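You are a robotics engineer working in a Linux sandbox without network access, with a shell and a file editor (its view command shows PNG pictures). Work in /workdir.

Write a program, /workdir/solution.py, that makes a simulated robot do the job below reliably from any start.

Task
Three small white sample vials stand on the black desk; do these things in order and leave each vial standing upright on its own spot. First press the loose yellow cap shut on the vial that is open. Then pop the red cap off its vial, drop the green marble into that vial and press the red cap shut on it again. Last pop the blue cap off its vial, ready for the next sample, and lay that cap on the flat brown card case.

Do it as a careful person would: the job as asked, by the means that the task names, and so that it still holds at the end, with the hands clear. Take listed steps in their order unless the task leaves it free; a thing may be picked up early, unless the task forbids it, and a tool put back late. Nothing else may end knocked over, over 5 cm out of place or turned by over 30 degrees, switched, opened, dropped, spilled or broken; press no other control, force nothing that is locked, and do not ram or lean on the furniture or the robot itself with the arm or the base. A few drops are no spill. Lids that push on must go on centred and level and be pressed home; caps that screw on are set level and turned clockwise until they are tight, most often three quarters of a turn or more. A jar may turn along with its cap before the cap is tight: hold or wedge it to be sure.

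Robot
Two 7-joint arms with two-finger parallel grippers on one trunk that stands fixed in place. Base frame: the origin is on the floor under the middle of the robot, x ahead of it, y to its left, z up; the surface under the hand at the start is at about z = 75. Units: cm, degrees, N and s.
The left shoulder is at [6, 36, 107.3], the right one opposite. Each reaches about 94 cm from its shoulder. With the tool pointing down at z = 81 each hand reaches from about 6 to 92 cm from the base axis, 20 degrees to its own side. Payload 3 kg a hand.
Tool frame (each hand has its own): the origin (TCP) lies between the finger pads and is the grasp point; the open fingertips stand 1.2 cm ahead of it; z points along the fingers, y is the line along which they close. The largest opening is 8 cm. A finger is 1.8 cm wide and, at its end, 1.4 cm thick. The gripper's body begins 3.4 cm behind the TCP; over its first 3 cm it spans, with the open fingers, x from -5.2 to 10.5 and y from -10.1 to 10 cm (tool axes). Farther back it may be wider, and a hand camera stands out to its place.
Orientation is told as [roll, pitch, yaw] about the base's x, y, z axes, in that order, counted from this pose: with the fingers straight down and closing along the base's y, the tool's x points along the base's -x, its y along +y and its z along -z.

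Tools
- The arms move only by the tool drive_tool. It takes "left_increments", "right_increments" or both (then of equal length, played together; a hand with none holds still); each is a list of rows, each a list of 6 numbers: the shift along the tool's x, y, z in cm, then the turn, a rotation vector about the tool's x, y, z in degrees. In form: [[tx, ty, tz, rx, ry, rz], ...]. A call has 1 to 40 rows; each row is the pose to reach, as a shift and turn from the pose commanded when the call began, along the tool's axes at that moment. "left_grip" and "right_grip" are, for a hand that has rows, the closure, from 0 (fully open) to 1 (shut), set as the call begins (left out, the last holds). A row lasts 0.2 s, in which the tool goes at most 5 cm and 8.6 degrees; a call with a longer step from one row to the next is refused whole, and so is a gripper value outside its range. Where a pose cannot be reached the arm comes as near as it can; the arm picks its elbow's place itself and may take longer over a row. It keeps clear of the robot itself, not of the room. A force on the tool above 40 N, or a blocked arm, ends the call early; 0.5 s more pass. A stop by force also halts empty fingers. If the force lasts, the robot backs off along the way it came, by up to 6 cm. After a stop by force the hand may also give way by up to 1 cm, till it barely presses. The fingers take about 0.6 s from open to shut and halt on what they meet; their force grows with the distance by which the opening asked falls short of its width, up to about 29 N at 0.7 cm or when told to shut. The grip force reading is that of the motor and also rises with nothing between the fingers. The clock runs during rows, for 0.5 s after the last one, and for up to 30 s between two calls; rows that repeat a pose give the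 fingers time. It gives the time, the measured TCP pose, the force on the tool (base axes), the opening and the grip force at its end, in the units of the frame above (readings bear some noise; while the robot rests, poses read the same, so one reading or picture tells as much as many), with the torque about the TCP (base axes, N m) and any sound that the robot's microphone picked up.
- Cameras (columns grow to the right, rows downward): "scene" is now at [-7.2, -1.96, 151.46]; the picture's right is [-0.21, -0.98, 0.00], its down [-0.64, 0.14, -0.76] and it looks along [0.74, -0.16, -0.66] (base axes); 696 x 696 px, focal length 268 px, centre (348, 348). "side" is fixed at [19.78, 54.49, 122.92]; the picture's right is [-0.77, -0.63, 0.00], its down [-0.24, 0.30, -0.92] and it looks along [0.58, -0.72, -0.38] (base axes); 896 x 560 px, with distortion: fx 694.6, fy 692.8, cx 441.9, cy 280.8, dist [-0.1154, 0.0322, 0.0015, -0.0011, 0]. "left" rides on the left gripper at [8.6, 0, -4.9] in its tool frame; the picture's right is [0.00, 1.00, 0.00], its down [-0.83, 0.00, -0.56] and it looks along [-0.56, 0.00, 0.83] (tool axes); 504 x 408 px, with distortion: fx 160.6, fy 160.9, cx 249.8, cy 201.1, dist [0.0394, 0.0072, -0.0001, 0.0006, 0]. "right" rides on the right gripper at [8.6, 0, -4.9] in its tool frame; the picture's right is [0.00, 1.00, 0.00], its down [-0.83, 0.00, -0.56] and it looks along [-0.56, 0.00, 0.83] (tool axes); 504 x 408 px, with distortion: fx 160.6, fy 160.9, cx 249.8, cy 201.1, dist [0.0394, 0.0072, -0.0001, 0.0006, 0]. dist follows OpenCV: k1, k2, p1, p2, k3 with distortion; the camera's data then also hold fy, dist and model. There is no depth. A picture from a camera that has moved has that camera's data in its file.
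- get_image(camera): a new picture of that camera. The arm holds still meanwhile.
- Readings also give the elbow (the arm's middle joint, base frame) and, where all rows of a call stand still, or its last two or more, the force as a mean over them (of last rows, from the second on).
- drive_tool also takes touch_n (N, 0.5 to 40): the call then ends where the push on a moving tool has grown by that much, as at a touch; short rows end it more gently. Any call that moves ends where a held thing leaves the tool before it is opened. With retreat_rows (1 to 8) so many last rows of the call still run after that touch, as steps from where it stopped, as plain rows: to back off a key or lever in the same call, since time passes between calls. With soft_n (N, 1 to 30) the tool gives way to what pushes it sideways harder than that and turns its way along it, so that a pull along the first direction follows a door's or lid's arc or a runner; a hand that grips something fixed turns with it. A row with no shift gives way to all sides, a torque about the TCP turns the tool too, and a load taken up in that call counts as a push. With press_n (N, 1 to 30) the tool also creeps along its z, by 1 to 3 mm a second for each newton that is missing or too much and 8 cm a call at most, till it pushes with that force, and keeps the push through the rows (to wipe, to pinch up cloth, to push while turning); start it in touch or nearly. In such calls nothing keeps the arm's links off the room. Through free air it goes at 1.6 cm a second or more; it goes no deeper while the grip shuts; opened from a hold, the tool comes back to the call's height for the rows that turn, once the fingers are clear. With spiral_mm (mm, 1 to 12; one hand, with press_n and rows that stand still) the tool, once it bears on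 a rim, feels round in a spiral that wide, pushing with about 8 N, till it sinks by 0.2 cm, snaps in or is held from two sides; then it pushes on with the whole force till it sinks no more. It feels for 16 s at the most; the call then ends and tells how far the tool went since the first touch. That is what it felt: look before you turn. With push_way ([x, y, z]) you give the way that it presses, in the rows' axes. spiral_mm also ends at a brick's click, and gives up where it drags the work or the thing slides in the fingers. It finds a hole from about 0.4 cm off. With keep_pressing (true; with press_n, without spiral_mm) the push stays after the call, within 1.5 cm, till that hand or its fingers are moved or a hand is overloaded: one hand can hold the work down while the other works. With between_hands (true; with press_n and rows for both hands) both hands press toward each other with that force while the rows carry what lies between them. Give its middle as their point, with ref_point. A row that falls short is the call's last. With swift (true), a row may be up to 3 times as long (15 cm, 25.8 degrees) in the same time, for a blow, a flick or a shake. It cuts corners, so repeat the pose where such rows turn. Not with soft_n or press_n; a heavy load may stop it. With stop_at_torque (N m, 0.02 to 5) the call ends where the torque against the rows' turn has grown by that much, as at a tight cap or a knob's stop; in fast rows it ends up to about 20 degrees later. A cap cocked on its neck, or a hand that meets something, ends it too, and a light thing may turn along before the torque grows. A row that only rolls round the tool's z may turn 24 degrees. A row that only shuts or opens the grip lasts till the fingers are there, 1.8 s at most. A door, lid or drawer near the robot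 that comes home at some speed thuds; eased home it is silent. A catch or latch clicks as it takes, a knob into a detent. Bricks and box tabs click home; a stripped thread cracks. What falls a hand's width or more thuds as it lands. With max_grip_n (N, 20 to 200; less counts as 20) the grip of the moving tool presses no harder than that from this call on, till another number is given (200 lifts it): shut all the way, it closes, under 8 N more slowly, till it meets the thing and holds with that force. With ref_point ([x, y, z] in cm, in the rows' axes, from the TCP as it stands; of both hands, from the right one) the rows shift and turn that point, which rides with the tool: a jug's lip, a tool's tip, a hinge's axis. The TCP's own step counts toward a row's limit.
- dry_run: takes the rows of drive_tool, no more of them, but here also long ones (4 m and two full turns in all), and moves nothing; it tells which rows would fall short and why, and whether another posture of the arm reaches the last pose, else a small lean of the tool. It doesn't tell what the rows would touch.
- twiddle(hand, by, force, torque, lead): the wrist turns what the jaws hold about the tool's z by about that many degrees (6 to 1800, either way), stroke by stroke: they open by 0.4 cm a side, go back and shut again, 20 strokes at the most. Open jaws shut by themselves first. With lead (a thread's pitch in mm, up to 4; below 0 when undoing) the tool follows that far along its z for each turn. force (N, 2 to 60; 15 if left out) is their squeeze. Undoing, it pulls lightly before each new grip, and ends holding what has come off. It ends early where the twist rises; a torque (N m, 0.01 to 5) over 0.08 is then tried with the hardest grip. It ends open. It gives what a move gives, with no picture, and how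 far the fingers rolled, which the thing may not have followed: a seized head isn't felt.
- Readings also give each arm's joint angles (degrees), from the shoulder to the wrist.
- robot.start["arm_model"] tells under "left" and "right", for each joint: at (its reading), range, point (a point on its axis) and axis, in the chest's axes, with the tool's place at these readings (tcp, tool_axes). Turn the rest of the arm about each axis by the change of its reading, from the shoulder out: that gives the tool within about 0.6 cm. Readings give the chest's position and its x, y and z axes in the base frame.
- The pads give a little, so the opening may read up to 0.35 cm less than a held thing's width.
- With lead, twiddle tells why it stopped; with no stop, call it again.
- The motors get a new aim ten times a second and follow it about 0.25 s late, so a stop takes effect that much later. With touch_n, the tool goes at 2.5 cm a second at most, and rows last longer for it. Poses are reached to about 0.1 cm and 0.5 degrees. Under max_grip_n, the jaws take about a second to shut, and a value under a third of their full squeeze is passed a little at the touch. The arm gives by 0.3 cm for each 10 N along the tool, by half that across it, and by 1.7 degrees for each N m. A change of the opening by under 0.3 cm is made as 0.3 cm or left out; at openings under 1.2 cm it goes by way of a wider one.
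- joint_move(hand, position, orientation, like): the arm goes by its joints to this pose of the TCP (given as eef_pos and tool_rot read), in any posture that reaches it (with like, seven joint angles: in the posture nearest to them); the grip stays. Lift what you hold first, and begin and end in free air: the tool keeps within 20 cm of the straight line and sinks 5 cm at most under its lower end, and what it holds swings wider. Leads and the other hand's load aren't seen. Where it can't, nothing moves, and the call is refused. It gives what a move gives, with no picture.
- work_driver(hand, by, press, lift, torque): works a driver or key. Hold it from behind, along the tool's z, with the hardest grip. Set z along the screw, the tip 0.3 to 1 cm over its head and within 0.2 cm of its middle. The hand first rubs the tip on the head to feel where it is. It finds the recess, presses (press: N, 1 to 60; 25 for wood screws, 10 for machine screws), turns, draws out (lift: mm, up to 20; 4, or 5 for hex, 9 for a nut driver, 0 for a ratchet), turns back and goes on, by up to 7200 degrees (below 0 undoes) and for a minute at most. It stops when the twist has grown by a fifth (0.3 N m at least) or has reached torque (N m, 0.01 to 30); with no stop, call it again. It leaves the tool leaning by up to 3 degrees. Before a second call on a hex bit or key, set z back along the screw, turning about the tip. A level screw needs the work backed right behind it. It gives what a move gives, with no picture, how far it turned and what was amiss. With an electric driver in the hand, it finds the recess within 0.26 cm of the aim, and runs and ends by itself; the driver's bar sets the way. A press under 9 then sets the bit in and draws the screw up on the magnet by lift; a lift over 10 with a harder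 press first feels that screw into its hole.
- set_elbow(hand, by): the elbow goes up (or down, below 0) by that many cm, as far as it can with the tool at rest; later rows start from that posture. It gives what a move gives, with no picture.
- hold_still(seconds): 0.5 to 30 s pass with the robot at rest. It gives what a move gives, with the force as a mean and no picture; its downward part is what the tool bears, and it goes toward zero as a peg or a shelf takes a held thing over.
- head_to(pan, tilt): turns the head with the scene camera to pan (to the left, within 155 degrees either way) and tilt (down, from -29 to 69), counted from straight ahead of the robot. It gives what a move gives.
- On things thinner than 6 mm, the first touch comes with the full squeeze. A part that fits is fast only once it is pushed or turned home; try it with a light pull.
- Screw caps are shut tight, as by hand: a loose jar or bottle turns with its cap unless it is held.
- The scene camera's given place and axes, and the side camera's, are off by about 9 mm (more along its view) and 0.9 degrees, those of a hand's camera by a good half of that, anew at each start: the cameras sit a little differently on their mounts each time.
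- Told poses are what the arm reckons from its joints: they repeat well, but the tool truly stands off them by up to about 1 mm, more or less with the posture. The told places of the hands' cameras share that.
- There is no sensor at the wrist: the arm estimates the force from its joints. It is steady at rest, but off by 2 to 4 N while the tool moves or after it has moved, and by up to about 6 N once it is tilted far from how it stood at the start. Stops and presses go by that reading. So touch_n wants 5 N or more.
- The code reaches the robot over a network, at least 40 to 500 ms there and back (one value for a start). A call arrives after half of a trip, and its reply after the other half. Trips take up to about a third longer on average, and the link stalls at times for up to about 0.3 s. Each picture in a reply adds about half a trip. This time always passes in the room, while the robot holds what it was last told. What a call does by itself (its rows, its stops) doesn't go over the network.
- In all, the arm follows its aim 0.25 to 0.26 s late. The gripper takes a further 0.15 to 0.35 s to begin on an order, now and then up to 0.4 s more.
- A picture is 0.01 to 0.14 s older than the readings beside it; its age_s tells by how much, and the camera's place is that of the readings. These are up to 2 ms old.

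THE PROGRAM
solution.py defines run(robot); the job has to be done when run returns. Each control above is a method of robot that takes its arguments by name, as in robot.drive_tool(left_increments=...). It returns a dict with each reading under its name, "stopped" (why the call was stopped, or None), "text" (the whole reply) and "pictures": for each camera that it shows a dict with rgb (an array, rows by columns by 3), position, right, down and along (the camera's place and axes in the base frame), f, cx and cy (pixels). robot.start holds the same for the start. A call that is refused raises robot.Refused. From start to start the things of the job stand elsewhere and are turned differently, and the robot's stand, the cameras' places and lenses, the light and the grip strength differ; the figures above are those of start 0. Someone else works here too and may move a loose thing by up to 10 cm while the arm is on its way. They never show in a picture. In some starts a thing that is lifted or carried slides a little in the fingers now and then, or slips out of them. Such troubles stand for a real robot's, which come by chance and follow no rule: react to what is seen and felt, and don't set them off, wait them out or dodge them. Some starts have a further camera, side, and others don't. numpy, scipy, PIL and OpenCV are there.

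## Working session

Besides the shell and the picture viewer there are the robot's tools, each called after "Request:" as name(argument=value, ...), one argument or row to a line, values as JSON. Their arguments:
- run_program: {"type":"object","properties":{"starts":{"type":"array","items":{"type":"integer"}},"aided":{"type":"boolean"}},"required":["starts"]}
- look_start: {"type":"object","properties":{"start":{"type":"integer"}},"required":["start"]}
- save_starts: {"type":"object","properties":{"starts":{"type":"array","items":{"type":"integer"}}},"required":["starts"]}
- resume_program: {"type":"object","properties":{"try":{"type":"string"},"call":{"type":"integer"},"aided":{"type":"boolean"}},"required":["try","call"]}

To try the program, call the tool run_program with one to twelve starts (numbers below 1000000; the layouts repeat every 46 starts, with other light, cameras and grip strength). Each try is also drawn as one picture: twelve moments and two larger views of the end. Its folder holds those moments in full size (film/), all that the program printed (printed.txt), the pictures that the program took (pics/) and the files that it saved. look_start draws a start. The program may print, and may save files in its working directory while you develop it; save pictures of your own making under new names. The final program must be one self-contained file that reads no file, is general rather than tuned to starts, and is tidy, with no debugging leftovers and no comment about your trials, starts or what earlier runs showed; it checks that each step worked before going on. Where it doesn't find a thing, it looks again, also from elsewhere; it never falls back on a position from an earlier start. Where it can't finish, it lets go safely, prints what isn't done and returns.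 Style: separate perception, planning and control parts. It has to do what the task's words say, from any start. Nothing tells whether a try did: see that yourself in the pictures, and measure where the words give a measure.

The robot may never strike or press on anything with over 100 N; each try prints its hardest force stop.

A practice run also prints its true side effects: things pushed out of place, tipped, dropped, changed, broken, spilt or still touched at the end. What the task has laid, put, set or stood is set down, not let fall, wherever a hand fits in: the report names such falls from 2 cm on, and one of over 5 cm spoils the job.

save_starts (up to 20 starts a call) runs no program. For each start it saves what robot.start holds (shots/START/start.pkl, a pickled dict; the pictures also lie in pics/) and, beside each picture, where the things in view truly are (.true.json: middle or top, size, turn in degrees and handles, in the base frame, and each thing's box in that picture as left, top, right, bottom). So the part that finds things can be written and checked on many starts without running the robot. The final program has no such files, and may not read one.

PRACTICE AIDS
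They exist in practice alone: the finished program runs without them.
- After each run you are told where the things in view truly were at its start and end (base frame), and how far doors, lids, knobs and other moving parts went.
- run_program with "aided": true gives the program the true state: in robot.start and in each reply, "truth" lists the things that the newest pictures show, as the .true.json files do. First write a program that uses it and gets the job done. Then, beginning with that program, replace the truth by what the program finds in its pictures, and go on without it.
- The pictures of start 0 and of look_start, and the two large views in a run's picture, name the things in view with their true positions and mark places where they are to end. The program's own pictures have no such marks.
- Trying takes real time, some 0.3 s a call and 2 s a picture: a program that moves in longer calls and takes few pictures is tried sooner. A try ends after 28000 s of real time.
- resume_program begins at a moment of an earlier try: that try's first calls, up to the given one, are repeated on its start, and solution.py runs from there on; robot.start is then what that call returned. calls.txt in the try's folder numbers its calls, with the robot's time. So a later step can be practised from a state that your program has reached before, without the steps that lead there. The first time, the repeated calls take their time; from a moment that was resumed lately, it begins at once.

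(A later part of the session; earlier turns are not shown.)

Request:
run_program(
  starts=[1,2,4,6,8,9,10,12,14,15,16],
  aided=true,
)

```text
start 1: the program ran to its end; ended at 449 s after 243 calls; force stops 0; side effects: none; picture: runs/018_start1/film.png
truly, at the start (base frame, cm): sample vial middle [62.9, -12.0, 77.0], turned -135.0 degrees; sample vial middle [71.4, 6.4, 77.0], turned -135.0 degrees; marble middle [70.8, 0.9, 75.8], turned -169.0 degrees; sample top [71.4, 6.4, 75.4], turned -135.0 degrees; sample vial middle [64.0, -1.8, 77.0], turned -135.0 degrees; card case middle [77.6, -4.3, 75.6], turned 9.0 degrees; tablet wake button middle [45.6, -38.0, 94.9], slid to -0.0 (shut 0.0, open 0.3); tablet middle [46.6, -30.3, 85.1], turned -121.0 degrees; sample vial lid middle [71.4, 6.4, 79.5], turned -135.0 degrees; sample vial lid middle [64.0, -1.8, 79.5], turned -135.0 degrees; monitor middle [85.2, -25.2, 98.2], turned -137.0 degrees; monitor power button middle [74.5, -26.9, 76.5], slid to -0.0 (shut 0.0, open 0.3); sample vial lid middle [71.4, -12.0, 75.4], turned -135.0 degrees
truly, at the end (base frame, cm): sample vial middle [63.1, -12.5, 77.0], turned -137.0 degrees; sample vial middle [71.5, 6.3, 77.0], turned -136.0 degrees; marble middle [71.5, 6.3, 76.2], turned 119.0 degrees; sample top [71.5, 6.3, 75.4], turned -136.0 degrees; sample vial middle [64.0, -1.8, 77.0], turned -135.0 degrees; card case middle [77.6, -4.3, 75.6], turned 9.0 degrees; tablet wake button middle [45.6, -38.0, 94.9], slid to -0.0 (shut 0.0, open 0.3); tablet middle [46.6, -30.3, 85.1], turned -121.0 degrees; sample vial lid middle [63.1, -12.5, 79.5], turned -168.0 degrees; monitor middle [85.2, -25.2, 98.2], turned -137.0 degrees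; monitor power button middle [74.5, -26.9, 76.5], slid to -0.0 (shut 0.0, open 0.3)
truly, parts that move: tablet wake button slides from 0 (shut) to 3 (open) mm: -0 at the start, -0 to -0 on the way, -0 at the end; monitor power button slides from 0 (shut) to 3 (open) mm: -0 at the start, -0 to -0 on the way, -0 at the end; computer backup button slides from 0 (shut) to 3 (open) mm: -0 at the start, -0 to -0 on the way, -0 at the end
faults {'press yellow'}
FAULT press yellow
The job is done.
pick r(-46,24); put r(-79,24); h7; pop l(-90,58) r(75,64); put r(-92,33); h6; pick r(132,33); put r(63,39); h5; pick r(-92,33); put r(-21,33); h7; pop l(-45,58) r(120,64); put r(24,48); put r(24,48); h13
calls 243 robot time 448.6 cpu 63

start 2: the program ran to its end; ended at 456 s after 258 calls; force stops 0; side effects: none; picture: runs/018_start2/film.png
truly, at the start (base frame, cm): sample vial middle [62.9, -12.0, 77.0], turned -135.0 degrees; sample vial middle [71.4, 6.4, 77.0], turned -135.0 degrees; marble middle [80.5, 13.9, 75.8], turned -101.0 degrees; sample top [71.4, 6.4, 75.4], turned -135.0 degrees; sample vial middle [64.0, -1.8, 77.0], turned -135.0 degrees; card case middle [83.6, 5.2, 75.6], turned 73.0 degrees; tablet wake button middle [45.6, -37.9, 94.9], slid to -0.0 (shut 0.0, open 0.3); tablet middle [46.6, -30.3, 85.1], turned -121.0 degrees; sample vial lid middle [64.0, -1.8, 79.5], turned -135.0 degrees; monitor middle [85.2, -25.1, 98.2], turned -137.0 degrees; sample vial lid middle [71.4, 6.4, 79.5], turned -135.0 degrees; sample vial lid middle [71.4, -12.0, 75.4], turned -135.0 degrees; monitor power button middle [74.5, -26.9, 76.5], slid to -0.0 (shut 0.0, open 0.3); skate helmet middle [85.9, 36.4, 81.7], turned -135.0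 degrees
truly, at the end (base frame, cm): sample vial middle [63.0, -11.9, 77.0], turned -135.0 degrees; sample vial middle [71.5, 6.5, 77.0], turned -135.0 degrees; marble middle [71.5, 6.6, 76.2], turned -115.0 degrees; sample top [71.5, 6.5, 75.4], turned -135.0 degrees; sample vial middle [64.1, -1.7, 77.0], turned -135.0 degrees; card case middle [83.7, 5.2, 75.6], turned 73.0 degrees; tablet wake button middle [45.6, -37.9, 94.9], slid to -0.0 (shut 0.0, open 0.3); tablet middle [46.6, -30.3, 85.1], turned -121.0 degrees; sample vial lid middle [63.0, -11.9, 79.5], turned -166.0 degrees; monitor middle [85.2, -25.1, 98.2], turned -137.0 degrees
truly, parts that move: tablet wake button slides from 0 (shut) to 3 (open) mm: -0 at the start, -0 to -0 on the way, -0 at the end; monitor power button slides from 0 (shut) to 3 (open) mm: -0 at the start, -0 to -0 on the way, -0 at the end; computer backup button slides from 0 (shut) to 3 (open) mm: -0 at the start, -0 to -0 on the way, -0 at the end; computer power button slides from 0 (shut) to 3 (open) mm: -0 at the start, -0 to -0 on the way, -0 at the end
faults {'drop marble'}
look 14 yellow cap slid [ 0.   -0.05  0.31]
FAULT drop marble
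Setback: lost on purpose.
The job is done.
pick r(-46,24); put r(-79,24); h7; pop l(-90,58) r(75,64); put r(33,44); h6; pick l(50,39); put l(54,39); h7; pick l(-134,12); put l(-150,12); h2; pick l(-18,24); put l(-6,24); h6; pop l(-45,58) r(120,64); put r(16,46); put r(16,46); h6
calls 258 robot time 456.3 cpu 59

start 4: the program ran to its end; ended at 673 s after 310 calls; force stops 0; side effects: none; picture: runs/018_start4/film.png
truly, at the start (base frame, cm): sample vial middle [66.5, -15.5, 77.0], turned -135.0 degrees; sample vial middle [75.0, 2.8, 77.0], turned -135.0 degrees; marble middle [81.0, 7.7, 75.8], turned 152.0 degrees; sample top [75.0, 2.8, 75.4], turned -135.0 degrees; sample vial middle [67.5, -5.3, 77.0], turned -135.0 degrees; card case middle [78.3, -5.9, 75.6], turned -13.0 degrees; tablet wake button middle [49.2, -41.5, 94.9], slid to -0.0 (shut 0.0, open 0.3); tablet middle [50.1, -33.9, 85.1], turned -121.0 degrees; monitor middle [88.7, -28.7, 98.2], turned -137.0 degrees; monitor power button middle [78.0, -30.4, 76.5], slid to -0.0 (shut 0.0, open 0.3); sample vial lid middle [75.0, 2.8, 79.5], turned -135.0 degrees; sample vial lid middle [75.0, -15.5, 75.4], turned -135.0 degrees; sample vial lid middle [67.5, -5.3, 79.5], turned -135.0 degrees; old phone middle [94.0, 31.8, 133.6], turned -120.0 degrees
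truly, at the end (base frame, cm): sample vial middle [66.6, -15.5, 77.0], turned -136.0 degrees; sample vial middle [74.9, 2.9, 77.0], turned -135.0 degrees; marble middle [74.9, 2.9, 76.2], turned 148.0 degrees; sample top [74.9, 2.9, 75.4], turned -135.0 degrees; sample vial middle [67.6, -5.2, 77.0], turned -135.0 degrees; card case middle [78.5, -5.9, 75.6], turned -13.0 degrees; tablet wake button middle [49.2, -41.5, 94.9], slid to -0.0 (shut 0.0, open 0.3); tablet middle [50.1, -33.9, 85.1], turned -121.0 degrees; sample vial lid middle [66.6, -15.5, 79.5], turned -109.0 degrees
truly, parts that move: tablet wake button slides from 0 (shut) to 3 (open) mm: -0 at the start, -0 to -0 on the way, -0 at the end; monitor power button slides from 0 (shut) to 3 (open) mm: -0 at the start, -0 to -0 on the way, -0 at the end; computer backup button slides from 0 (shut) to 3 (open) mm: -0 at the start, -0 to -0 on the way, -0 at the end; computer power button slides from 0 (shut) to 3 (open) mm: -0 at the start, -0 to -0 on the way, -0 at the end
faults {'belief card', 'drop red cap 2'}
look 14 marble moved to [ 66.3 -15.3  76.2]; marble off [-14.7 -23.    0.4]
look 16 marble moved to [81.1  7.9 75.8]
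FAULT drop red cap 2
Setback: lost on purpose.
FAULT belief card
   believed at [ 75.4 -11.2  75.6]
Setback: the card is not where it was.
call 255 recover/set_down/carry2/carry/ease/move stopped in row 2 (right hand): the force on the tool changed by as much as was asked; the commanded pose now lies on the row's lin
look 49 blue cap off [ 0.  -0.6 -1.1]
look 50 blue cap off [ 0.3 -0.6 -1.1]
look 51 blue cap off [ 0.4 -0.3 -1.1]
look 52 blue cap off [ 0.3 -0.2 -1.1]
look 53 blue cap off [ 0.3 -0.3 -1.2]
look 54 blue cap off [ 1.1  0.4 -1.1]
look 55 blue cap off [ 0.5  0.5 -1.2]
look 56 blue cap off [ 0.4  0.4 -1.1]
Setback: no way to take the blue cap to its place.
look 57 card off [ 1.1 -0.1  0. ]; blue cap off [ 0.3  0.3 -1.1]
Setback: no way to take the blue cap to its place.
look 58 card off [ 1.1 -0.1  0. ]; blue cap off [ 0.3  0.3 -1.1]
Setback: no way to take the blue cap to its place.
look 59 card off [ 1.1 -0.1  0. ]; blue cap off [ 0.3  0.2 -1.2]
Setback: no way to take the blue cap to its place.
look 60 card off [ 1.1 -0.1  0. ]; blue cap off [ 0.3  0.2 -1.1]
Setback: no way to take the blue cap to its place.
look 61 card off [ 1.1 -0.1  0. ]; blue cap off [ 0.3  0.2 -1.1]
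Setback: no way to take the blue cap to its place.
look 62 card off [ 1.1 -0.1  0. ]; blue cap off [ 0.3  0.2 -1.1]
Not done: lay the blue cap on the card case; see that the vials stand upright.
pick r(155,0); put r(-179,0); h4; pop l(-90,58) r(75,64); put r(-95,33); h6; pick l(-3,24); put l(-8,24); h7; pick r(-95,24); put r(-24,24); h7; pick r(7,0); put r(32,0); h2; pop l(-45,58) r(120,64); put r(25,48); put r(29,51); h13; put r(10,39); h5
calls 310 robot time 672.3 cpu 111

start 6: the program ran to its end; ended at 456 s after 283 calls; force stops 1, the hardest at 40 N; side effects: none; picture: runs/018_start6/film.png
truly, at the start (base frame, cm): sample vial middle [66.5, -8.5, 77.0], turned -135.0 degrees; sample vial middle [75.0, 9.9, 77.0], turned -135.0 degrees; marble middle [85.2, 19.7, 75.8], turned 65.0 degrees; sample top [75.0, 9.9, 75.4], turned -135.0 degrees; sample vial middle [67.5, 1.8, 77.0], turned -135.0 degrees; card case middle [80.1, 0.5, 75.6], turned 20.0 degrees; tablet wake button middle [49.2, -34.4, 94.9], slid to -0.0 (shut 0.0, open 0.3); tablet middle [50.1, -26.8, 85.1], turned -121.0 degrees; sample vial lid middle [75.0, 9.9, 79.5], turned -135.0 degrees; monitor middle [88.7, -21.6, 98.2], turned -137.0 degrees; sample vial lid middle [67.5, 1.8, 79.5], turned -135.0 degrees; skate helmet middle [89.4, 40.0, 81.7], turned -135.0 degrees; old phone middle [94.0, 38.9, 133.6], turned -120.0 degrees; monitor power button middle [78.0, -23.4, 76.5], slid to -0.0 (shut 0.0, open 0.3); sample vial lid middle [75.0, -8.5, 75.4], turned -135.0 degrees
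truly, at the end (base frame, cm): sample vial middle [66.5, -8.5, 77.0], turned -135.0 degrees; sample vial middle [75.0, 9.9, 77.0], turned -134.0 degrees; marble middle [75.0, 9.9, 76.2], turned 79.0 degrees; sample top [75.0, 9.9, 75.4], turned -134.0 degrees; sample vial middle [67.7, 1.8, 77.0], turned -135.0 degrees; card case middle [80.2, 0.5, 75.6], turned 20.0 degrees; tablet wake button middle [49.2, -34.4, 94.9], slid to -0.0 (shut 0.0, open 0.3); tablet middle [50.1, -26.8, 85.1], turned -121.0 degrees; sample vial lid middle [66.5, -8.5, 79.5], turned -109.0 degrees
truly, parts that move: tablet wake button slides from 0 (shut) to 3 (open) mm: -0 at the start, -0 to -0 on the way, -0 at the end; monitor power button slides from 0 (shut) to 3 (open) mm: -0 at the start, -0 to -0 on the way, -0 at the end; computer backup button slides from 0 (shut) to 3 (open) mm: -0 at the start, -0 to -0 on the way, -0 at the end; computer power button slides from 0 (shut) to 3 (open) mm: -0 at the start, -0 to -0 on the way, -0 at the end
faults {'belief yellow cap', 'belief marble', 'belief blue cap'}
FAULT belief yellow cap
   believed at [ 78.1 -13.6  75.4]
Setback: the yellow cap is not where it was.
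call 58 find/look_from/go/travel stopped (right hand): the force on the tool passed its limit at 40 N (the readings are from after the stop); the commanded pose is
A view is left out: a move was cut short (stopped (right hand): the force on the tool passed its limit at 40 N (the readings are from after the stop); the commanded pose is now the measured one).
call 127 open_vial/set_down/carry2/carry/go/glide the right wrist leant on something, up to 23 N
call 127 open_vial/set_down/carry2/carry/go/glide stopped in row 7 (right hand): the arm was blocked; the commanded pose is now the measured one
Setback: a move was cut short (stopped in row 7 (right hand): the arm was blocked; the commanded pose is now the measured one).
call 128 recover/set_down/carry2/carry/go/glide the right wrist leant on something, up to 16 N
call 128 recover/set_down/carry2/carry/go/glide stopped in row 7 (right hand): the arm was blocked; the commanded pose is now the measured one
Setback: a move was cut short (stopped in row 7 (right hand): the arm was blocked; the commanded pose is now the measured one).
call 129 recover/set_down/carry2/carry/go/glide the right wrist leant on something, up to 22 N
call 129 recover/set_down/carry2/carry/go/glide stopped in row 4 (right hand): the arm was blocked (hand on something outside); the commanded pose is now the measured one
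Setback: a move was cut short (stopped in row 4 (right hand): the arm was blocked (hand on something outside); the commanded pose is now the measured one).
FAULT belief marble
   believed at [88.3 14.7 75.8]
Setback: the marble is not where it was.
FAULT belief blue cap
   believed at [70.6 -3.4 79.4]
look 43 blue cap moved to [67.5  1.9 79.4]
Setback: the blue cap has moved.
The job is done.
pick r(-61,39); pick r(-116,12); put r(-90,12); h6; pop l(-100,58) r(75,64); put r(114,51); h6; put r(126,39); h3; put r(126,42); h3; put r(94,33); h5; pick l(4,42); pick l(30,46); put l(45,42); h7; pick l(13,0); put l(21,-0); h2; pop l(-45,58) r(130,58); pop l(-45,58) r(120,64); put r(-28,46); put r(-28,46); h6
calls 283 robot time 455.5 cpu 87

start 8: the program ran to its end; ended at 554 s after 313 calls; force stops 0; side effects: none; picture: runs/018_start8/film.png
truly, at the start (base frame, cm): sample vial middle [62.9, -12.0, 77.0], turned -135.0 degrees; sample vial middle [71.4, 6.4, 77.0], turned -135.0 degrees; marble middle [84.9, 15.8, 75.8], turned -175.0 degrees; sample top [71.4, 6.4, 75.4], turned -135.0 degrees; sample vial middle [64.0, -1.8, 77.0], turned -135.0 degrees; card case middle [67.5, -19.5, 75.6], turned 167.0 degrees; monitor middle [85.2, -25.2, 98.2], turned -137.0 degrees; tablet wake button middle [45.6, -38.0, 94.9], slid to -0.0 (shut 0.0, open 0.3); tablet middle [46.6, -30.3, 85.1], turned -121.0 degrees; monitor power button middle [74.5, -26.9, 76.5], slid to -0.0 (shut 0.0, open 0.3); sample vial lid middle [71.4, -12.0, 75.4], turned -135.0 degrees; sample vial lid middle [64.0, -1.8, 79.5], turned -135.0 degrees; sample vial lid middle [71.4, 6.4, 79.5], turned -135.0 degrees
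truly, at the end (base frame, cm): sample vial middle [62.8, -12.1, 77.0], turned -134.0 degrees; sample vial middle [71.3, 6.3, 77.0], turned -135.0 degrees; marble middle [71.2, 6.3, 76.2], turned -176.0 degrees; sample top [71.3, 6.3, 75.4], turned -135.0 degrees; sample vial middle [63.9, -1.8, 77.0], turned -135.0 degrees; card case middle [67.5, -19.5, 75.6], turned 167.0 degrees; tablet wake button middle [45.6, -38.0, 94.9], slid to -0.0 (shut 0.0, open 0.3); tablet middle [46.6, -30.3, 85.1], turned -121.0 degrees; sample vial lid middle [62.8, -12.1, 79.5], turned -109.0 degrees; monitor middle [85.2, -25.2, 98.2], turned -137.0 degrees; sample vial lid middle [69.4, -19.7, 76.6], turned 17.0 degrees
truly, parts that move: tablet wake button slides from 0 (shut) to 3 (open) mm: -0 at the start, -0 to -0 on the way, -0 at the end; monitor power button slides from 0 (shut) to 3 (open) mm: -0 at the start, -0 to -0 on the way, -0 at the end; computer backup button slides from 0 (shut) to 3 (open) mm: -0 at the start, -0 to -0 on the way, -0 at the end; computer power button slides from 0 (shut) to 3 (open) mm: -0 at the start, -0 to -0 on the way, -0 at the end
faults {'belief red vial', 'belief yellow vial'}
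FAULT belief yellow vial
   believed at [ 59.8 -17.2  77. ]
Setback: the yellow vial is not where it was.
FAULT belief red vial
   believed at [71.2  0.4 77. ]
look 33 red vial moved to [71.2  6.4 77. ]
Setback: the red vial has moved.
look 54 blue cap slid [ 0.    0.09 -0.24]
The job is done.
pick l(-102,33); put l(-99,33); h7; put l(-90,24); h6; pick r(161,12); put r(173,12); h6; pop l(-95,58) r(75,64); put r(33,44); h6; pick l(28,46); put l(49,39); h7; put l(10,24); h7; pick r(6,33); put r(21,33); h5; pick l(-18,24); put l(-6,24); h7; pop l(-45,58) r(120,64); put r(-88,44); put r(-88,44); h6
calls 313 robot time 554.0 cpu 116

start 9: the program ran to its end; ended at 402 s after 253 calls; force stops 0; side effects: none; picture: runs/018_start9/film.png
truly, at the start (base frame, cm): sample vial middle [59.4, -8.5, 77.0], turned -135.0 degrees; sample vial middle [67.9, 9.9, 77.0], turned -135.0 degrees; marble middle [77.6, 18.7, 75.8], turned -3.0 degrees; sample top [67.9, 9.9, 75.4], turned -135.0 degrees; sample vial middle [60.5, 1.8, 77.0], turned -135.0 degrees; card case middle [81.9, 6.5, 75.6], turned -27.0 degrees; monitor middle [81.6, -21.6, 98.2], turned -137.0 degrees; tablet wake button middle [42.1, -34.4, 94.9], slid to -0.0 (shut 0.0, open 0.3); tablet middle [43.0, -26.8, 85.1], turned -121.0 degrees; sample vial lid middle [67.9, 9.9, 79.5], turned -135.0 degrees; skate helmet middle [82.4, 40.0, 81.7], turned -135.0 degrees; monitor power button middle [71.0, -23.4, 76.5], slid to -0.0 (shut 0.0, open 0.3); sample vial lid middle [67.9, -8.5, 75.4], turned -135.0 degrees; sample vial lid middle [60.5, 1.8, 79.5], turned -135.0 degrees; old phone middle [87.0, 38.9, 133.6], turned -120.0 degrees; spiky ball middle [77.3, 58.2, 78.2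], turned -135.0 degrees
truly, at the end (base frame, cm): sample vial middle [59.3, -8.4, 77.0], turned -135.0 degrees; sample vial middle [67.9, 10.0, 77.0], turned -136.0 degrees; marble middle [67.9, 10.0, 76.2], turned 2.0 degrees; sample top [67.9, 10.0, 75.4], turned -136.0 degrees; sample vial middle [60.5, 1.9, 77.0], turned -135.0 degrees; card case middle [81.9, 6.5, 75.6], turned -27.0 degrees; tablet wake button middle [42.1, -34.4, 94.9], slid to -0.0 (shut 0.0, open 0.3); tablet middle [43.0, -26.8, 85.1], turned -121.0 degrees; monitor middle [81.6, -21.6, 98.2], turned -137.0 degrees; sample vial lid middle [59.3, -8.4, 79.5], turned -113.0 degrees; monitor power button middle [71.0, -23.4, 76.5], slid to -0.0 (shut 0.0, open 0.3); sample vial lid middle [67.9, 10.0, 79.5], turned -168.0 degrees
truly, parts that move: tablet wake button slides from 0 (shut) to 3 (open) mm: -0 at the start, -0 to -0 on the way, -0 at the end; monitor power button slides from 0 (shut) to 3 (open) mm: -0 at the start, -0 to -0 on the way, -0 at the end; computer backup button slides from 0 (shut) to 3 (open) mm: -0 at the start, -0 to -0 on the way, -0 at the end; computer power button slides from 0 (shut) to 3 (open) mm: -0 at the start, -0 to -0 on the way, -0 at the end
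faults {'drop yellow cap'}
FAULT drop yellow cap
Setback: lost on purpose.
The job is done.
pick l(-102,33); put l(-118,33); h7; pick r(139,12); put r(165,12); h6; pop l(-80,58) r(85,64); put r(34,44); h6; pick l(52,42); put l(55,42); h7; pick l(40,39); put l(55,39); h7; pop l(-45,58) r(120,64); put r(47,51); put r(47,51); h6
calls 253 robot time 401.7 cpu 60

start 10: the program ran to its end; ended at 568 s after 316 calls; force stops 0; side effects: none; picture: runs/018_start10/film.png
truly, at the start (base frame, cm): sample vial middle [62.9, -4.9, 77.0], turned -135.0 degrees; sample vial middle [71.4, 13.4, 77.0], turned -135.0 degrees; marble middle [89.4, 9.1, 75.8], turned -50.0 degrees; sample top [71.4, 13.4, 75.4], turned -135.0 degrees; sample vial middle [64.0, 5.3, 77.0], turned -135.0 degrees; card case middle [80.8, 6.0, 75.6], turned 18.0 degrees; tablet wake button middle [45.6, -30.9, 94.9], slid to -0.0 (shut 0.0, open 0.3); tablet middle [46.6, -23.3, 85.1], turned -121.0 degrees; monitor middle [85.2, -18.1, 98.2], turned -137.0 degrees; sample vial lid middle [71.4, 13.4, 79.5], turned -135.0 degrees; monitor power button middle [74.5, -19.8, 76.5], slid to -0.0 (shut 0.0, open 0.3); sample vial lid middle [64.0, 5.3, 79.5], turned -135.0 degrees; sample vial lid middle [71.4, -4.9, 75.4], turned -135.0 degrees; skate helmet middle [85.9, 43.5, 81.7], turned -135.0 degrees
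truly, at the end (base frame, cm): sample vial middle [62.8, -4.9, 77.0], turned -135.0 degrees; sample vial middle [71.4, 13.6, 77.0], turned -132.0 degrees; marble middle [71.4, 13.6, 76.2], turned -66.0 degrees; sample top [71.4, 13.6, 75.4], turned -132.0 degrees; sample vial middle [64.0, 5.4, 77.0], turned -135.0 degrees; card case middle [80.8, 6.0, 75.6], turned 18.0 degrees; tablet wake button middle [45.6, -30.9, 94.9], slid to -0.0 (shut 0.0, open 0.3); tablet middle [46.6, -23.3, 85.1], turned -121.0 degrees; monitor middle [85.2, -18.1, 98.2], turned -137.0 degrees; sample vial lid middle [62.8, -4.9, 79.5], turned -151.0 degrees; sample vial lid middle [71.4, 13.6, 79.5], turned -145.0 degrees
truly, parts that move: tablet wake button slides from 0 (shut) to 3 (open) mm: -0 at the start, -0 to -0 on the way, -0 at the end; monitor power button slides from 0 (shut) to 3 (open) mm: -0 at the start, -0 to -0 on the way, -0 at the end; computer backup button slides from 0 (shut) to 3 (open) mm: -0 at the start, -0 to -0 on the way, -0 at the end; computer power button slides from 0 (shut) to 3 (open) mm: -0 at the start, -0 to -0 on the way, -0 at the end
faults {'late blue cap', 'press red'}
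FAULT press red
Setback: the red cap did not snap shut.
FAULT late blue cap
Setback: lost on purpose.
The job is done.
pick l(-98,39); put l(-114,39); h7; pop l(-85,58) r(85,64); put r(111,42); h6; pick l(-9,39); put l(35,39); h7; pick l(138,12); put l(119,12); h6; put l(138,12); h5; pick r(123,33); put r(91,33); h5; pop l(-45,58) r(120,64); put r(47,51); put r(47,51); h6; pick l(29,33); put l(8,39); h5
calls 316 robot time 568.3 cpu 86

start 12: the program ran to its end; ended at 454 s after 255 calls; force stops 0; side effects: none; picture: runs/018_start12/film.png
truly, at the start (base frame, cm): sample vial middle [62.9, -12.0, 77.0], turned -135.0 degrees; sample vial middle [71.4, 6.4, 77.0], turned -135.0 degrees; marble middle [91.4, 11.3, 75.8], turned 124.0 degrees; sample top [71.4, 6.4, 75.4], turned -135.0 degrees; sample vial middle [64.0, -1.8, 77.0], turned -135.0 degrees; card case middle [77.8, 10.6, 75.6], turned -163.0 degrees; tablet wake button middle [45.6, -37.9, 94.9], slid to -0.0 (shut 0.0, open 0.3); tablet middle [46.6, -30.3, 85.1], turned -121.0 degrees; sample vial lid middle [64.0, -1.8, 79.5], turned -135.0 degrees; sample vial lid middle [71.4, -12.0, 75.4], turned -135.0 degrees; monitor middle [85.2, -25.1, 98.2], turned -137.0 degrees; sample vial lid middle [71.4, 6.4, 79.5], turned -135.0 degrees; monitor power button middle [74.5, -26.9, 76.5], slid to -0.0 (shut 0.0, open 0.3); skate helmet middle [85.9, 36.4, 81.7], turned -135.0 degrees
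truly, at the end (base frame, cm): sample vial middle [62.9, -12.0, 77.0], turned -135.0 degrees; sample vial middle [71.4, 6.7, 77.0], turned -138.0 degrees; marble middle [71.4, 6.7, 76.2], turned 135.0 degrees; sample top [71.4, 6.7, 75.4], turned -138.0 degrees; sample vial middle [64.0, -1.8, 77.0], turned -135.0 degrees; card case middle [77.8, 10.6, 75.6], turned -164.0 degrees; tablet wake button middle [45.6, -37.9, 94.9], slid to -0.0 (shut 0.0, open 0.3); tablet middle [46.6, -30.3, 85.1], turned -121.0 degrees; sample vial lid middle [62.9, -12.0, 79.5], turned -168.0 degrees; monitor middle [85.2, -25.1, 98.2], turned -137.0 degrees; monitor power button middle [74.5, -26.9, 76.5], slid to -0.0 (shut 0.0, open 0.3)
truly, parts that move: tablet wake button slides from 0 (shut) to 3 (open) mm: -0 at the start, -0 to -0 on the way, -0 at the end; monitor power button slides from 0 (shut) to 3 (open) mm: -0 at the start, -0 to -0 on the way, -0 at the end; computer backup button slides from 0 (shut) to 3 (open) mm: -0 at the start, -0 to -0 on the way, -0 at the end; computer power button slides from 0 (shut) to 3 (open) mm: -0 at the start, -0 to -0 on the way, -0 at the end
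faults {'drop marble', 'drop red cap'}
FAULT drop red cap
Setback: lost on purpose.
FAULT drop marble
Setback: lost on purpose.
The job is done.
pick r(-46,24); put r(-79,24); h6; pop l(-70,58) r(90,64); put r(40,44); h7; pick l(-16,44); put l(-6,33); h7; pick l(23,33); put l(30,33); h7; pick r(131,24); put r(111,24); h7; pop l(-45,58) r(120,64); put r(62,42); put r(62,42); h8
calls 255 robot time 454.3 cpu 58

start 14: the program ran to its end; ended at 468 s after 264 calls; force stops 0; side effects: none; picture: runs/018_start14/film.png
truly, at the start (base frame, cm): sample vial middle [62.9, -19.1, 77.0], turned -135.0 degrees; sample vial middle [71.4, -0.7, 77.0], turned -135.0 degrees; marble middle [83.1, -3.2, 75.8], turned -92.0 degrees; sample top [71.4, -0.7, 75.4], turned -135.0 degrees; sample vial middle [64.0, -8.8, 77.0], turned -135.0 degrees; card case middle [79.2, 5.1, 75.6], turned -31.0 degrees; tablet wake button middle [45.6, -45.0, 94.9], slid to -0.0 (shut 0.0, open 0.3); tablet middle [46.6, -37.4, 85.1], turned -121.0 degrees; monitor middle [85.2, -32.2, 98.2], turned -137.0 degrees; monitor power button middle [74.5, -34.0, 76.5], slid to -0.0 (shut 0.0, open 0.3); sample vial lid middle [71.4, -0.7, 79.5], turned -135.0 degrees; sample vial lid middle [71.4, -19.1, 75.4], turned -135.0 degrees; sample vial lid middle [64.0, -8.8, 79.5], turned -135.0 degrees; old phone middle [90.5, 28.3, 133.6], turned -120.0 degrees; skate helmet middle [85.9, 29.3, 81.7], turned -135.0 degrees
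truly, at the end (base frame, cm): sample vial middle [62.9, -19.0, 77.0], turned -135.0 degrees; sample vial middle [71.2, -0.4, 77.0], turned -140.0 degrees; marble middle [71.2, -0.4, 76.2], turned -61.0 degrees; sample top [71.2, -0.4, 75.4], turned -140.0 degrees; sample vial middle [64.0, -8.8, 77.0], turned -135.0 degrees; card case middle [79.2, 5.1, 75.6], turned -31.0 degrees; tablet wake button middle [45.6, -45.0, 94.9], slid to -0.0 (shut 0.0, open 0.3); tablet middle [46.6, -37.4, 85.1], turned -121.0 degrees; sample vial lid middle [62.9, -19.0, 79.5], turned -157.0 degrees; monitor middle [85.2, -32.2, 98.2], turned -137.0 degrees; monitor power button middle [74.5, -34.0, 76.5], slid to -0.0 (shut 0.0, open 0.3)
truly, parts that move: tablet wake button slides from 0 (shut) to 3 (open) mm: -0 at the start, -0 to -0 on the way, -0 at the end; monitor power button slides from 0 (shut) to 3 (open) mm: -0 at the start, -0 to -0 on the way, -0 at the end; computer backup button slides from 0 (shut) to 3 (open) mm: -0 at the start, -0 to -0 on the way, -0 at the end; computer power button slides from 0 (shut) to 3 (open) mm: -0 at the start, -0 to -0 on the way, -0 at the end
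faults {'late marble'}
FAULT late marble
Setback: lost on purpose.
The job is done.
pick r(-99,33); put r(-121,33); h7; pop l(-70,58) r(90,64); put r(41,44); h7; pick r(-7,33); put r(-13,33); h6; pick l(-33,44); put l(-35,48); h6; pick r(-19,24); put r(-37,24); h6; pop l(-45,58) r(120,64); put r(58,44); put r(58,44); h6
calls 264 robot time 468.3 cpu 64

start 15: the program ran to its end; ended at 421 s after 272 calls; force stops 0; side effects: none; picture: runs/018_start15/film.png
truly, at the start (base frame, cm): sample vial middle [62.9, -12.0, 77.0], turned -135.0 degrees; sample vial middle [71.4, 6.4, 77.0], turned -135.0 degrees; marble middle [68.4, -4.9, 75.8], turned -101.0 degrees; sample top [71.4, 6.4, 75.4], turned -135.0 degrees; sample vial middle [64.0, -1.8, 77.0], turned -135.0 degrees; card case middle [80.5, 11.8, 75.6], turned -50.0 degrees; tablet wake button middle [45.6, -37.9, 94.9], slid to -0.0 (shut 0.0, open 0.3); tablet middle [46.6, -30.3, 85.1], turned -121.0 degrees; sample vial lid middle [71.4, 6.4, 79.5], turned -135.0 degrees; monitor middle [85.2, -25.1, 98.2], turned -137.0 degrees; sample vial lid middle [64.0, -1.8, 79.5], turned -135.0 degrees; sample vial lid middle [71.4, -12.0, 75.4], turned -135.0 degrees; monitor power button middle [74.5, -26.9, 76.5], slid to -0.0 (shut 0.0, open 0.3); skate helmet middle [85.9, 36.4, 81.7], turned -135.0 degrees; old phone middle [90.5, 35.4, 133.6], turned -120.0 degrees
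truly, at the end (base frame, cm): sample vial middle [63.0, -12.0, 77.0], turned -138.0 degrees; sample vial middle [71.4, 6.4, 77.0], turned -136.0 degrees; marble middle [71.4, 6.4, 76.2], turned -35.0 degrees; sample top [71.4, 6.4, 75.4], turned -136.0 degrees; sample vial middle [64.0, -1.7, 77.0], turned -135.0 degrees; card case middle [80.5, 11.7, 75.6], turned -50.0 degrees; tablet wake button middle [45.6, -37.9, 94.9], slid to -0.0 (shut 0.0, open 0.3); tablet middle [46.6, -30.3, 85.1], turned -121.0 degrees; sample vial lid middle [63.0, -12.0, 79.5], turned -165.0 degrees; monitor middle [85.2, -25.1, 98.2], turned -137.0 degrees; monitor power button middle [74.5, -26.9, 76.5], slid to -0.0 (shut 0.0, open 0.3)
truly, parts that move: tablet wake button slides from 0 (shut) to 3 (open) mm: -0 at the start, -0 to -0 on the way, -0 at the end; monitor power button slides from 0 (shut) to 3 (open) mm: -0 at the start, -0 to -0 on the way, -0 at the end; computer backup button slides from 0 (shut) to 3 (open) mm: -0 at the start, -0 to -0 on the way, -0 at the end; computer power button slides from 0 (shut) to 3 (open) mm: -0 at the start, -0 to -0 on the way, -0 at the end
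faults {'late red cap 2'}
look 22 red cap slid [-0.   -0.16 -0.3 ]
FAULT late red cap 2
Setback: lost on purpose.
look 46 blue cap slid [ 0.   -0.06 -0.29]
The job is done.
pick r(-46,24); put r(-79,24); h6; pop l(-85,58) r(80,64); put r(6,39); h8; pick l(-171,12); put l(-114,12); h7; pick r(6,33); put r(21,33); h7; pick l(-165,-12); put l(-162,-12); h6; pop l(-45,58) r(120,64); put r(64,48); put r(64,48); h8
calls 272 robot time 420.9 cpu 60

start 16: the program ran to its end; ended at 407 s after 237 calls; force stops 0; side effects: none; picture: runs/018_start16/film.png
truly, at the start (base frame, cm): sample vial middle [66.5, -8.5, 77.0], turned -135.0 degrees; sample vial middle [75.0, 9.9, 77.0], turned -135.0 degrees; marble middle [79.3, 6.1, 75.8], turned -117.0 degrees; sample top [75.0, 9.9, 75.4], turned -135.0 degrees; sample vial middle [67.5, 1.8, 77.0], turned -135.0 degrees; card case middle [82.5, -3.2, 75.6], turned -162.0 degrees; tablet wake button middle [49.2, -34.4, 94.9], slid to -0.0 (shut 0.0, open 0.3); tablet middle [50.1, -26.8, 85.1], turned -121.0 degrees; monitor middle [88.7, -21.6, 98.2], turned -137.0 degrees; monitor power button middle [78.0, -23.4, 76.5], slid to -0.0 (shut 0.0, open 0.3); sample vial lid middle [75.0, -8.5, 75.4], turned -135.0 degrees; sample vial lid middle [67.5, 1.8, 79.5], turned -135.0 degrees; sample vial lid middle [75.0, 9.9, 79.5], turned -135.0 degrees; skate helmet middle [89.4, 40.0, 81.7], turned -135.0 degrees
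truly, at the end (base frame, cm): sample vial middle [66.4, -8.5, 77.0], turned -135.0 degrees; sample vial middle [74.9, 9.8, 77.0], turned -135.0 degrees; marble middle [74.8, 9.8, 76.2], turned -128.0 degrees; sample top [74.9, 9.8, 75.4], turned -135.0 degrees; sample vial middle [67.5, 1.8, 77.0], turned -135.0 degrees; card case middle [82.6, -3.2, 75.6], turned -162.0 degrees; tablet wake button middle [49.2, -34.4, 94.9], slid to -0.0 (shut 0.0, open 0.3); tablet middle [50.1, -26.8, 85.1], turned -121.0 degrees; sample vial lid middle [66.4, -8.5, 79.5], turned -168.0 degrees
truly, parts that move: tablet wake button slides from 0 (shut) to 3 (open) mm: -0 at the start, -0 to -0 on the way, -0 at the end; monitor power button slides from 0 (shut) to 3 (open) mm: -0 at the start, -0 to -0 on the way, -0 at the end; computer backup button slides from 0 (shut) to 3 (open) mm: -0 at the start, -0 to -0 on the way, -0 at the end; computer power button slides from 0 (shut) to 3 (open) mm: -0 at the start, -0 to -0 on the way, -0 at the end
faults {'weak red'}
FAULT weak red
The job is done.
pick r(-44,24); put r(-77,24); h7; pop l(-90,58) r(75,64); put r(95,42); h6; pick r(72,33); put r(64,39); h4; pick r(107,33); put r(88,33); h5; pop l(-45,58) r(120,64); put r(-31,51); put r(-31,51); h6
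calls 237 robot time 407.2 cpu 56
```

```bash
cd /workdir; sed -n '/^5[0-9] /,/^62 /p' runs/018_start6/trace.txt | cut -c1-260; echo ...; sed -n '/^12[4-9] /,/^133 /p' runs/018_start6/trace.txt | cut -c1-260; cat t16.py
```

```text
50 85.1 close_vial/pick/approach/go/travel ('r', [74.15, -14.49, 98.38], [-1.7, -0.3, 1.2], 4.59, 0.0) [-1  0  1  0 -1  0  0]
51 86.7 close_vial/pick/approach/go/travel ('r', [78.06, -13.59, 83.09], [-0.9, 0.5, 2.1], 4.59, 0.0) [0 0 0 0 0 0 0]
52 close_vial/pick/approach/drift/spied/look image 10 right
   
53 87.7 recover/back_out/move ('r', [78.07, -13.59, 83.04], [-1.1, -0.2, 2.2], 4.59, 0.2) [ 24  55   1  73 -48  59 -66]
54 recover/spied/look image 11 right
   
55 92.4 find/look_from/go/travel ('r', [74.82, -13.82, 82.89], [0.4, 1.0, 0.2], 4.59, 0.1) [-1  0  1  0 -1  0  0]
56 94.4 find/look_from/go/travel ('r', [74.31, -14.99, 85.79], [0.1, 2.8, -1.0], 4.59, 0.0) [-1  0  1  0 -1  0  0]
57 96.4 find/look_from/go/travel ('r', [74.8, -19.24, 89.52], [-0.1, 9.2, -1.1], 4.59, 0.1) [ 1  0 -1  1  0 -1  0]
58 97.4 find/look_from/go/travel ('r', [74.97, -19.44, 88.04], [-2.3, 1.9, 0.3], 4.59, 0.0) [ 1 -3 -1  2 -2  0  2] stopped (right hand): the force on the tool passed its limit at 40 N (the readings are from after the stop); the commanded pose is now the measur
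59 99.5 find/look_from/go/travel ('r', [74.96, -19.41, 92.1], [0.4, 1.9, -2.0], 4.59, 0.1) [ 1  0 -1  0  1  0 -1]
60 101.6 find/look_from/go/travel ('r', [68.8, -12.83, 103.14], [0.5, 0.6, -0.7], 4.59, 0.0) [-2  0  3  0 -1  0  1]
61 103.8 find/look_from/go/travel ('r', [61.61, -17.12, 115.04], [-0.9, 0.5, -0.9], 4.59, 0.0) [-3  0  3  0 -1  0  1]
62 105.1 find/look_from/go/travel ('r', [68.9, -14.5, 102.04], [-1.5, 0.3, 0.0], 4.59, 0.1) [0 0 1 0 0 0 0]
...
124 188.3 open_vial/back_out/move ('r', [74.95, 9.57, 82.9], [0.3, -0.8, -3.5], 2.44, 38.8) [28 60  2 71 96 40 56]
125 195.5 open_vial/set_down/carry2/carry/go/glide ('r', [74.8, -2.08, 82.97], [1.9, 0.5, -2.3], 2.44, 39.5) [21 59 -8 71 73 67 57]
126 196.7 open_vial/set_down/carry2/carry/go/glide ('r', [74.78, -2.08, 82.98], [1.3, 1.6, -2.5], 2.44, 39.2) [ 0  0  1  0 -1  0  0]
127 198.7 open_vial/set_down/carry2/carry/go/glide ('r', [74.51, -6.29, 82.88], [-0.9, 0.7, -2.8], 2.44, 39.2) [14 60 -2 67 59 72 56] the right wrist leant on something, up to 23 N stopped in row 7 (right hand): the arm was blocked; the commanded pose is now t
128 205.7 recover/set_down/carry2/carry/go/glide ('r', [74.44, -6.39, 78.89], [-0.2, 0.7, -1.1], 2.44, 39.6) [14 65 -2 63 58 72 55] the right wrist leant on something, up to 16 N stopped in row 7 (right hand): the arm was blocked; the commanded pose is now the
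129 212.0 recover/set_down/carry2/carry/go/glide ('r', [74.34, -7.01, 78.95], [-0.3, 1.1, -2.9], 2.44, 38.9) [14 66 -3 60 54 74 55] the right wrist leant on something, up to 22 N stopped in row 4 (right hand): the arm was blocked (hand on something outside); t
130 220.0 recover/set_down/carry2/carry/go/glide ('r', [72.59, -4.42, 79.66], [-0.2, 2.9, -1.1], 2.44, 38.5) [27 53 -8 82 55 48 69]
131 221.4 recover/set_down/carry2/carry/go/glide ('r', [72.62, -4.43, 79.62], [-0.5, -0.4, -1.6], 2.44, 39.3) [-2 -1  3  0 -2 -1  1]
132 223.1 recover/set_down/carry2/carry/move ('r', [72.43, -0.92, 79.58], [-0.5, 1.0, -1.6], 2.44, 39.0) [ 41  58 -26  78  70  56  68]
133 224.5 recover/set_down/carry2/carry/ease/move ('r', [72.44, -0.98, 77.86], [1.2, 1.5, -2.0], 2.44, 39.2) [ 40  60 -25  77  70  55  68]
from replay import *
r=runs([sys.argv[1]])[0]; f=r+'/state.pkl'
st=pickle.load(open(r+'/start.pkl','rb'))
if not os.path.exists(f):
    d,e=upto(r,int(sys.argv[2])); e.digest(d['hand'],Pose(*d['pose']),d['picture']); pickle.dump(e.scene.__dict__,open(f,'wb'))
sc=Scene(); sc.__dict__.update(pickle.load(open(f,'rb')))
arms={h:Arm(st,h) for h in HANDS}; P=Planner(arms,sc,{h:np.array(st[h+'_joint angles']) for h in HANDS})
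if __name__=='__main__':
  print(sc.places,len(sc.tall))
  import srch
  tab=np.array([t for d in looks(r)[:10] for t in d['truth'] if t['name']=='tablet'][0]['centre']); big,_=srch.env(tab[:2]-[50.1,-26.8])
  foot=sc.places['marble']-[0,0,.8]; ob=P.obstacles('marble'); nt=len(sc.tall)
  for h in HANDS:
    a=arms[h]; sw,l,o=combinations(np.arange(-30,31,3.),np.arange(28,56,1.5),[0,.3,.6]); G=pinch(foot,P.bearing(h,foot)+sw,l,o)
    for t in (-60,-30,0,30,60):
        q,miss=a.solve(G,t); L=a.links(q); g=(np.linalg.norm(L[:,:,None]-ob[:,:3],axis=-1)-ob[:,3]-a.LINK_RADII[:,None]).min(1); gt=g[:,:nt].min(1); gs=g[:,nt:].min(1); true=(srch.sdf(big[:1],L)-a.LINK_RADII).min(1)
        s=a.span-np.linalg.norm(a.forward(q)[1][:,4]-a.shoulder,axis=1)
        c=P.rate_swivel(h,G,t,[UP*HOVER],hand_boxes(3.6),ob)[0]
        for oo in (0,.3,.6):
            score=np.where((miss<.1)&(o==oo),np.minimum(np.minimum(gs,gt),6*s),-9); i=score.argmax()
            if score[i]>-9: print(h,t,oo,'sw',sw[i],'lean',l[i],'small %.2f tall %.2f true %.2f stretch %.2f cost %.1f best %.1f'%(gs[i],gt[i],true[i],s[i],c[i],c[o==oo].min()),q[i].round())
```

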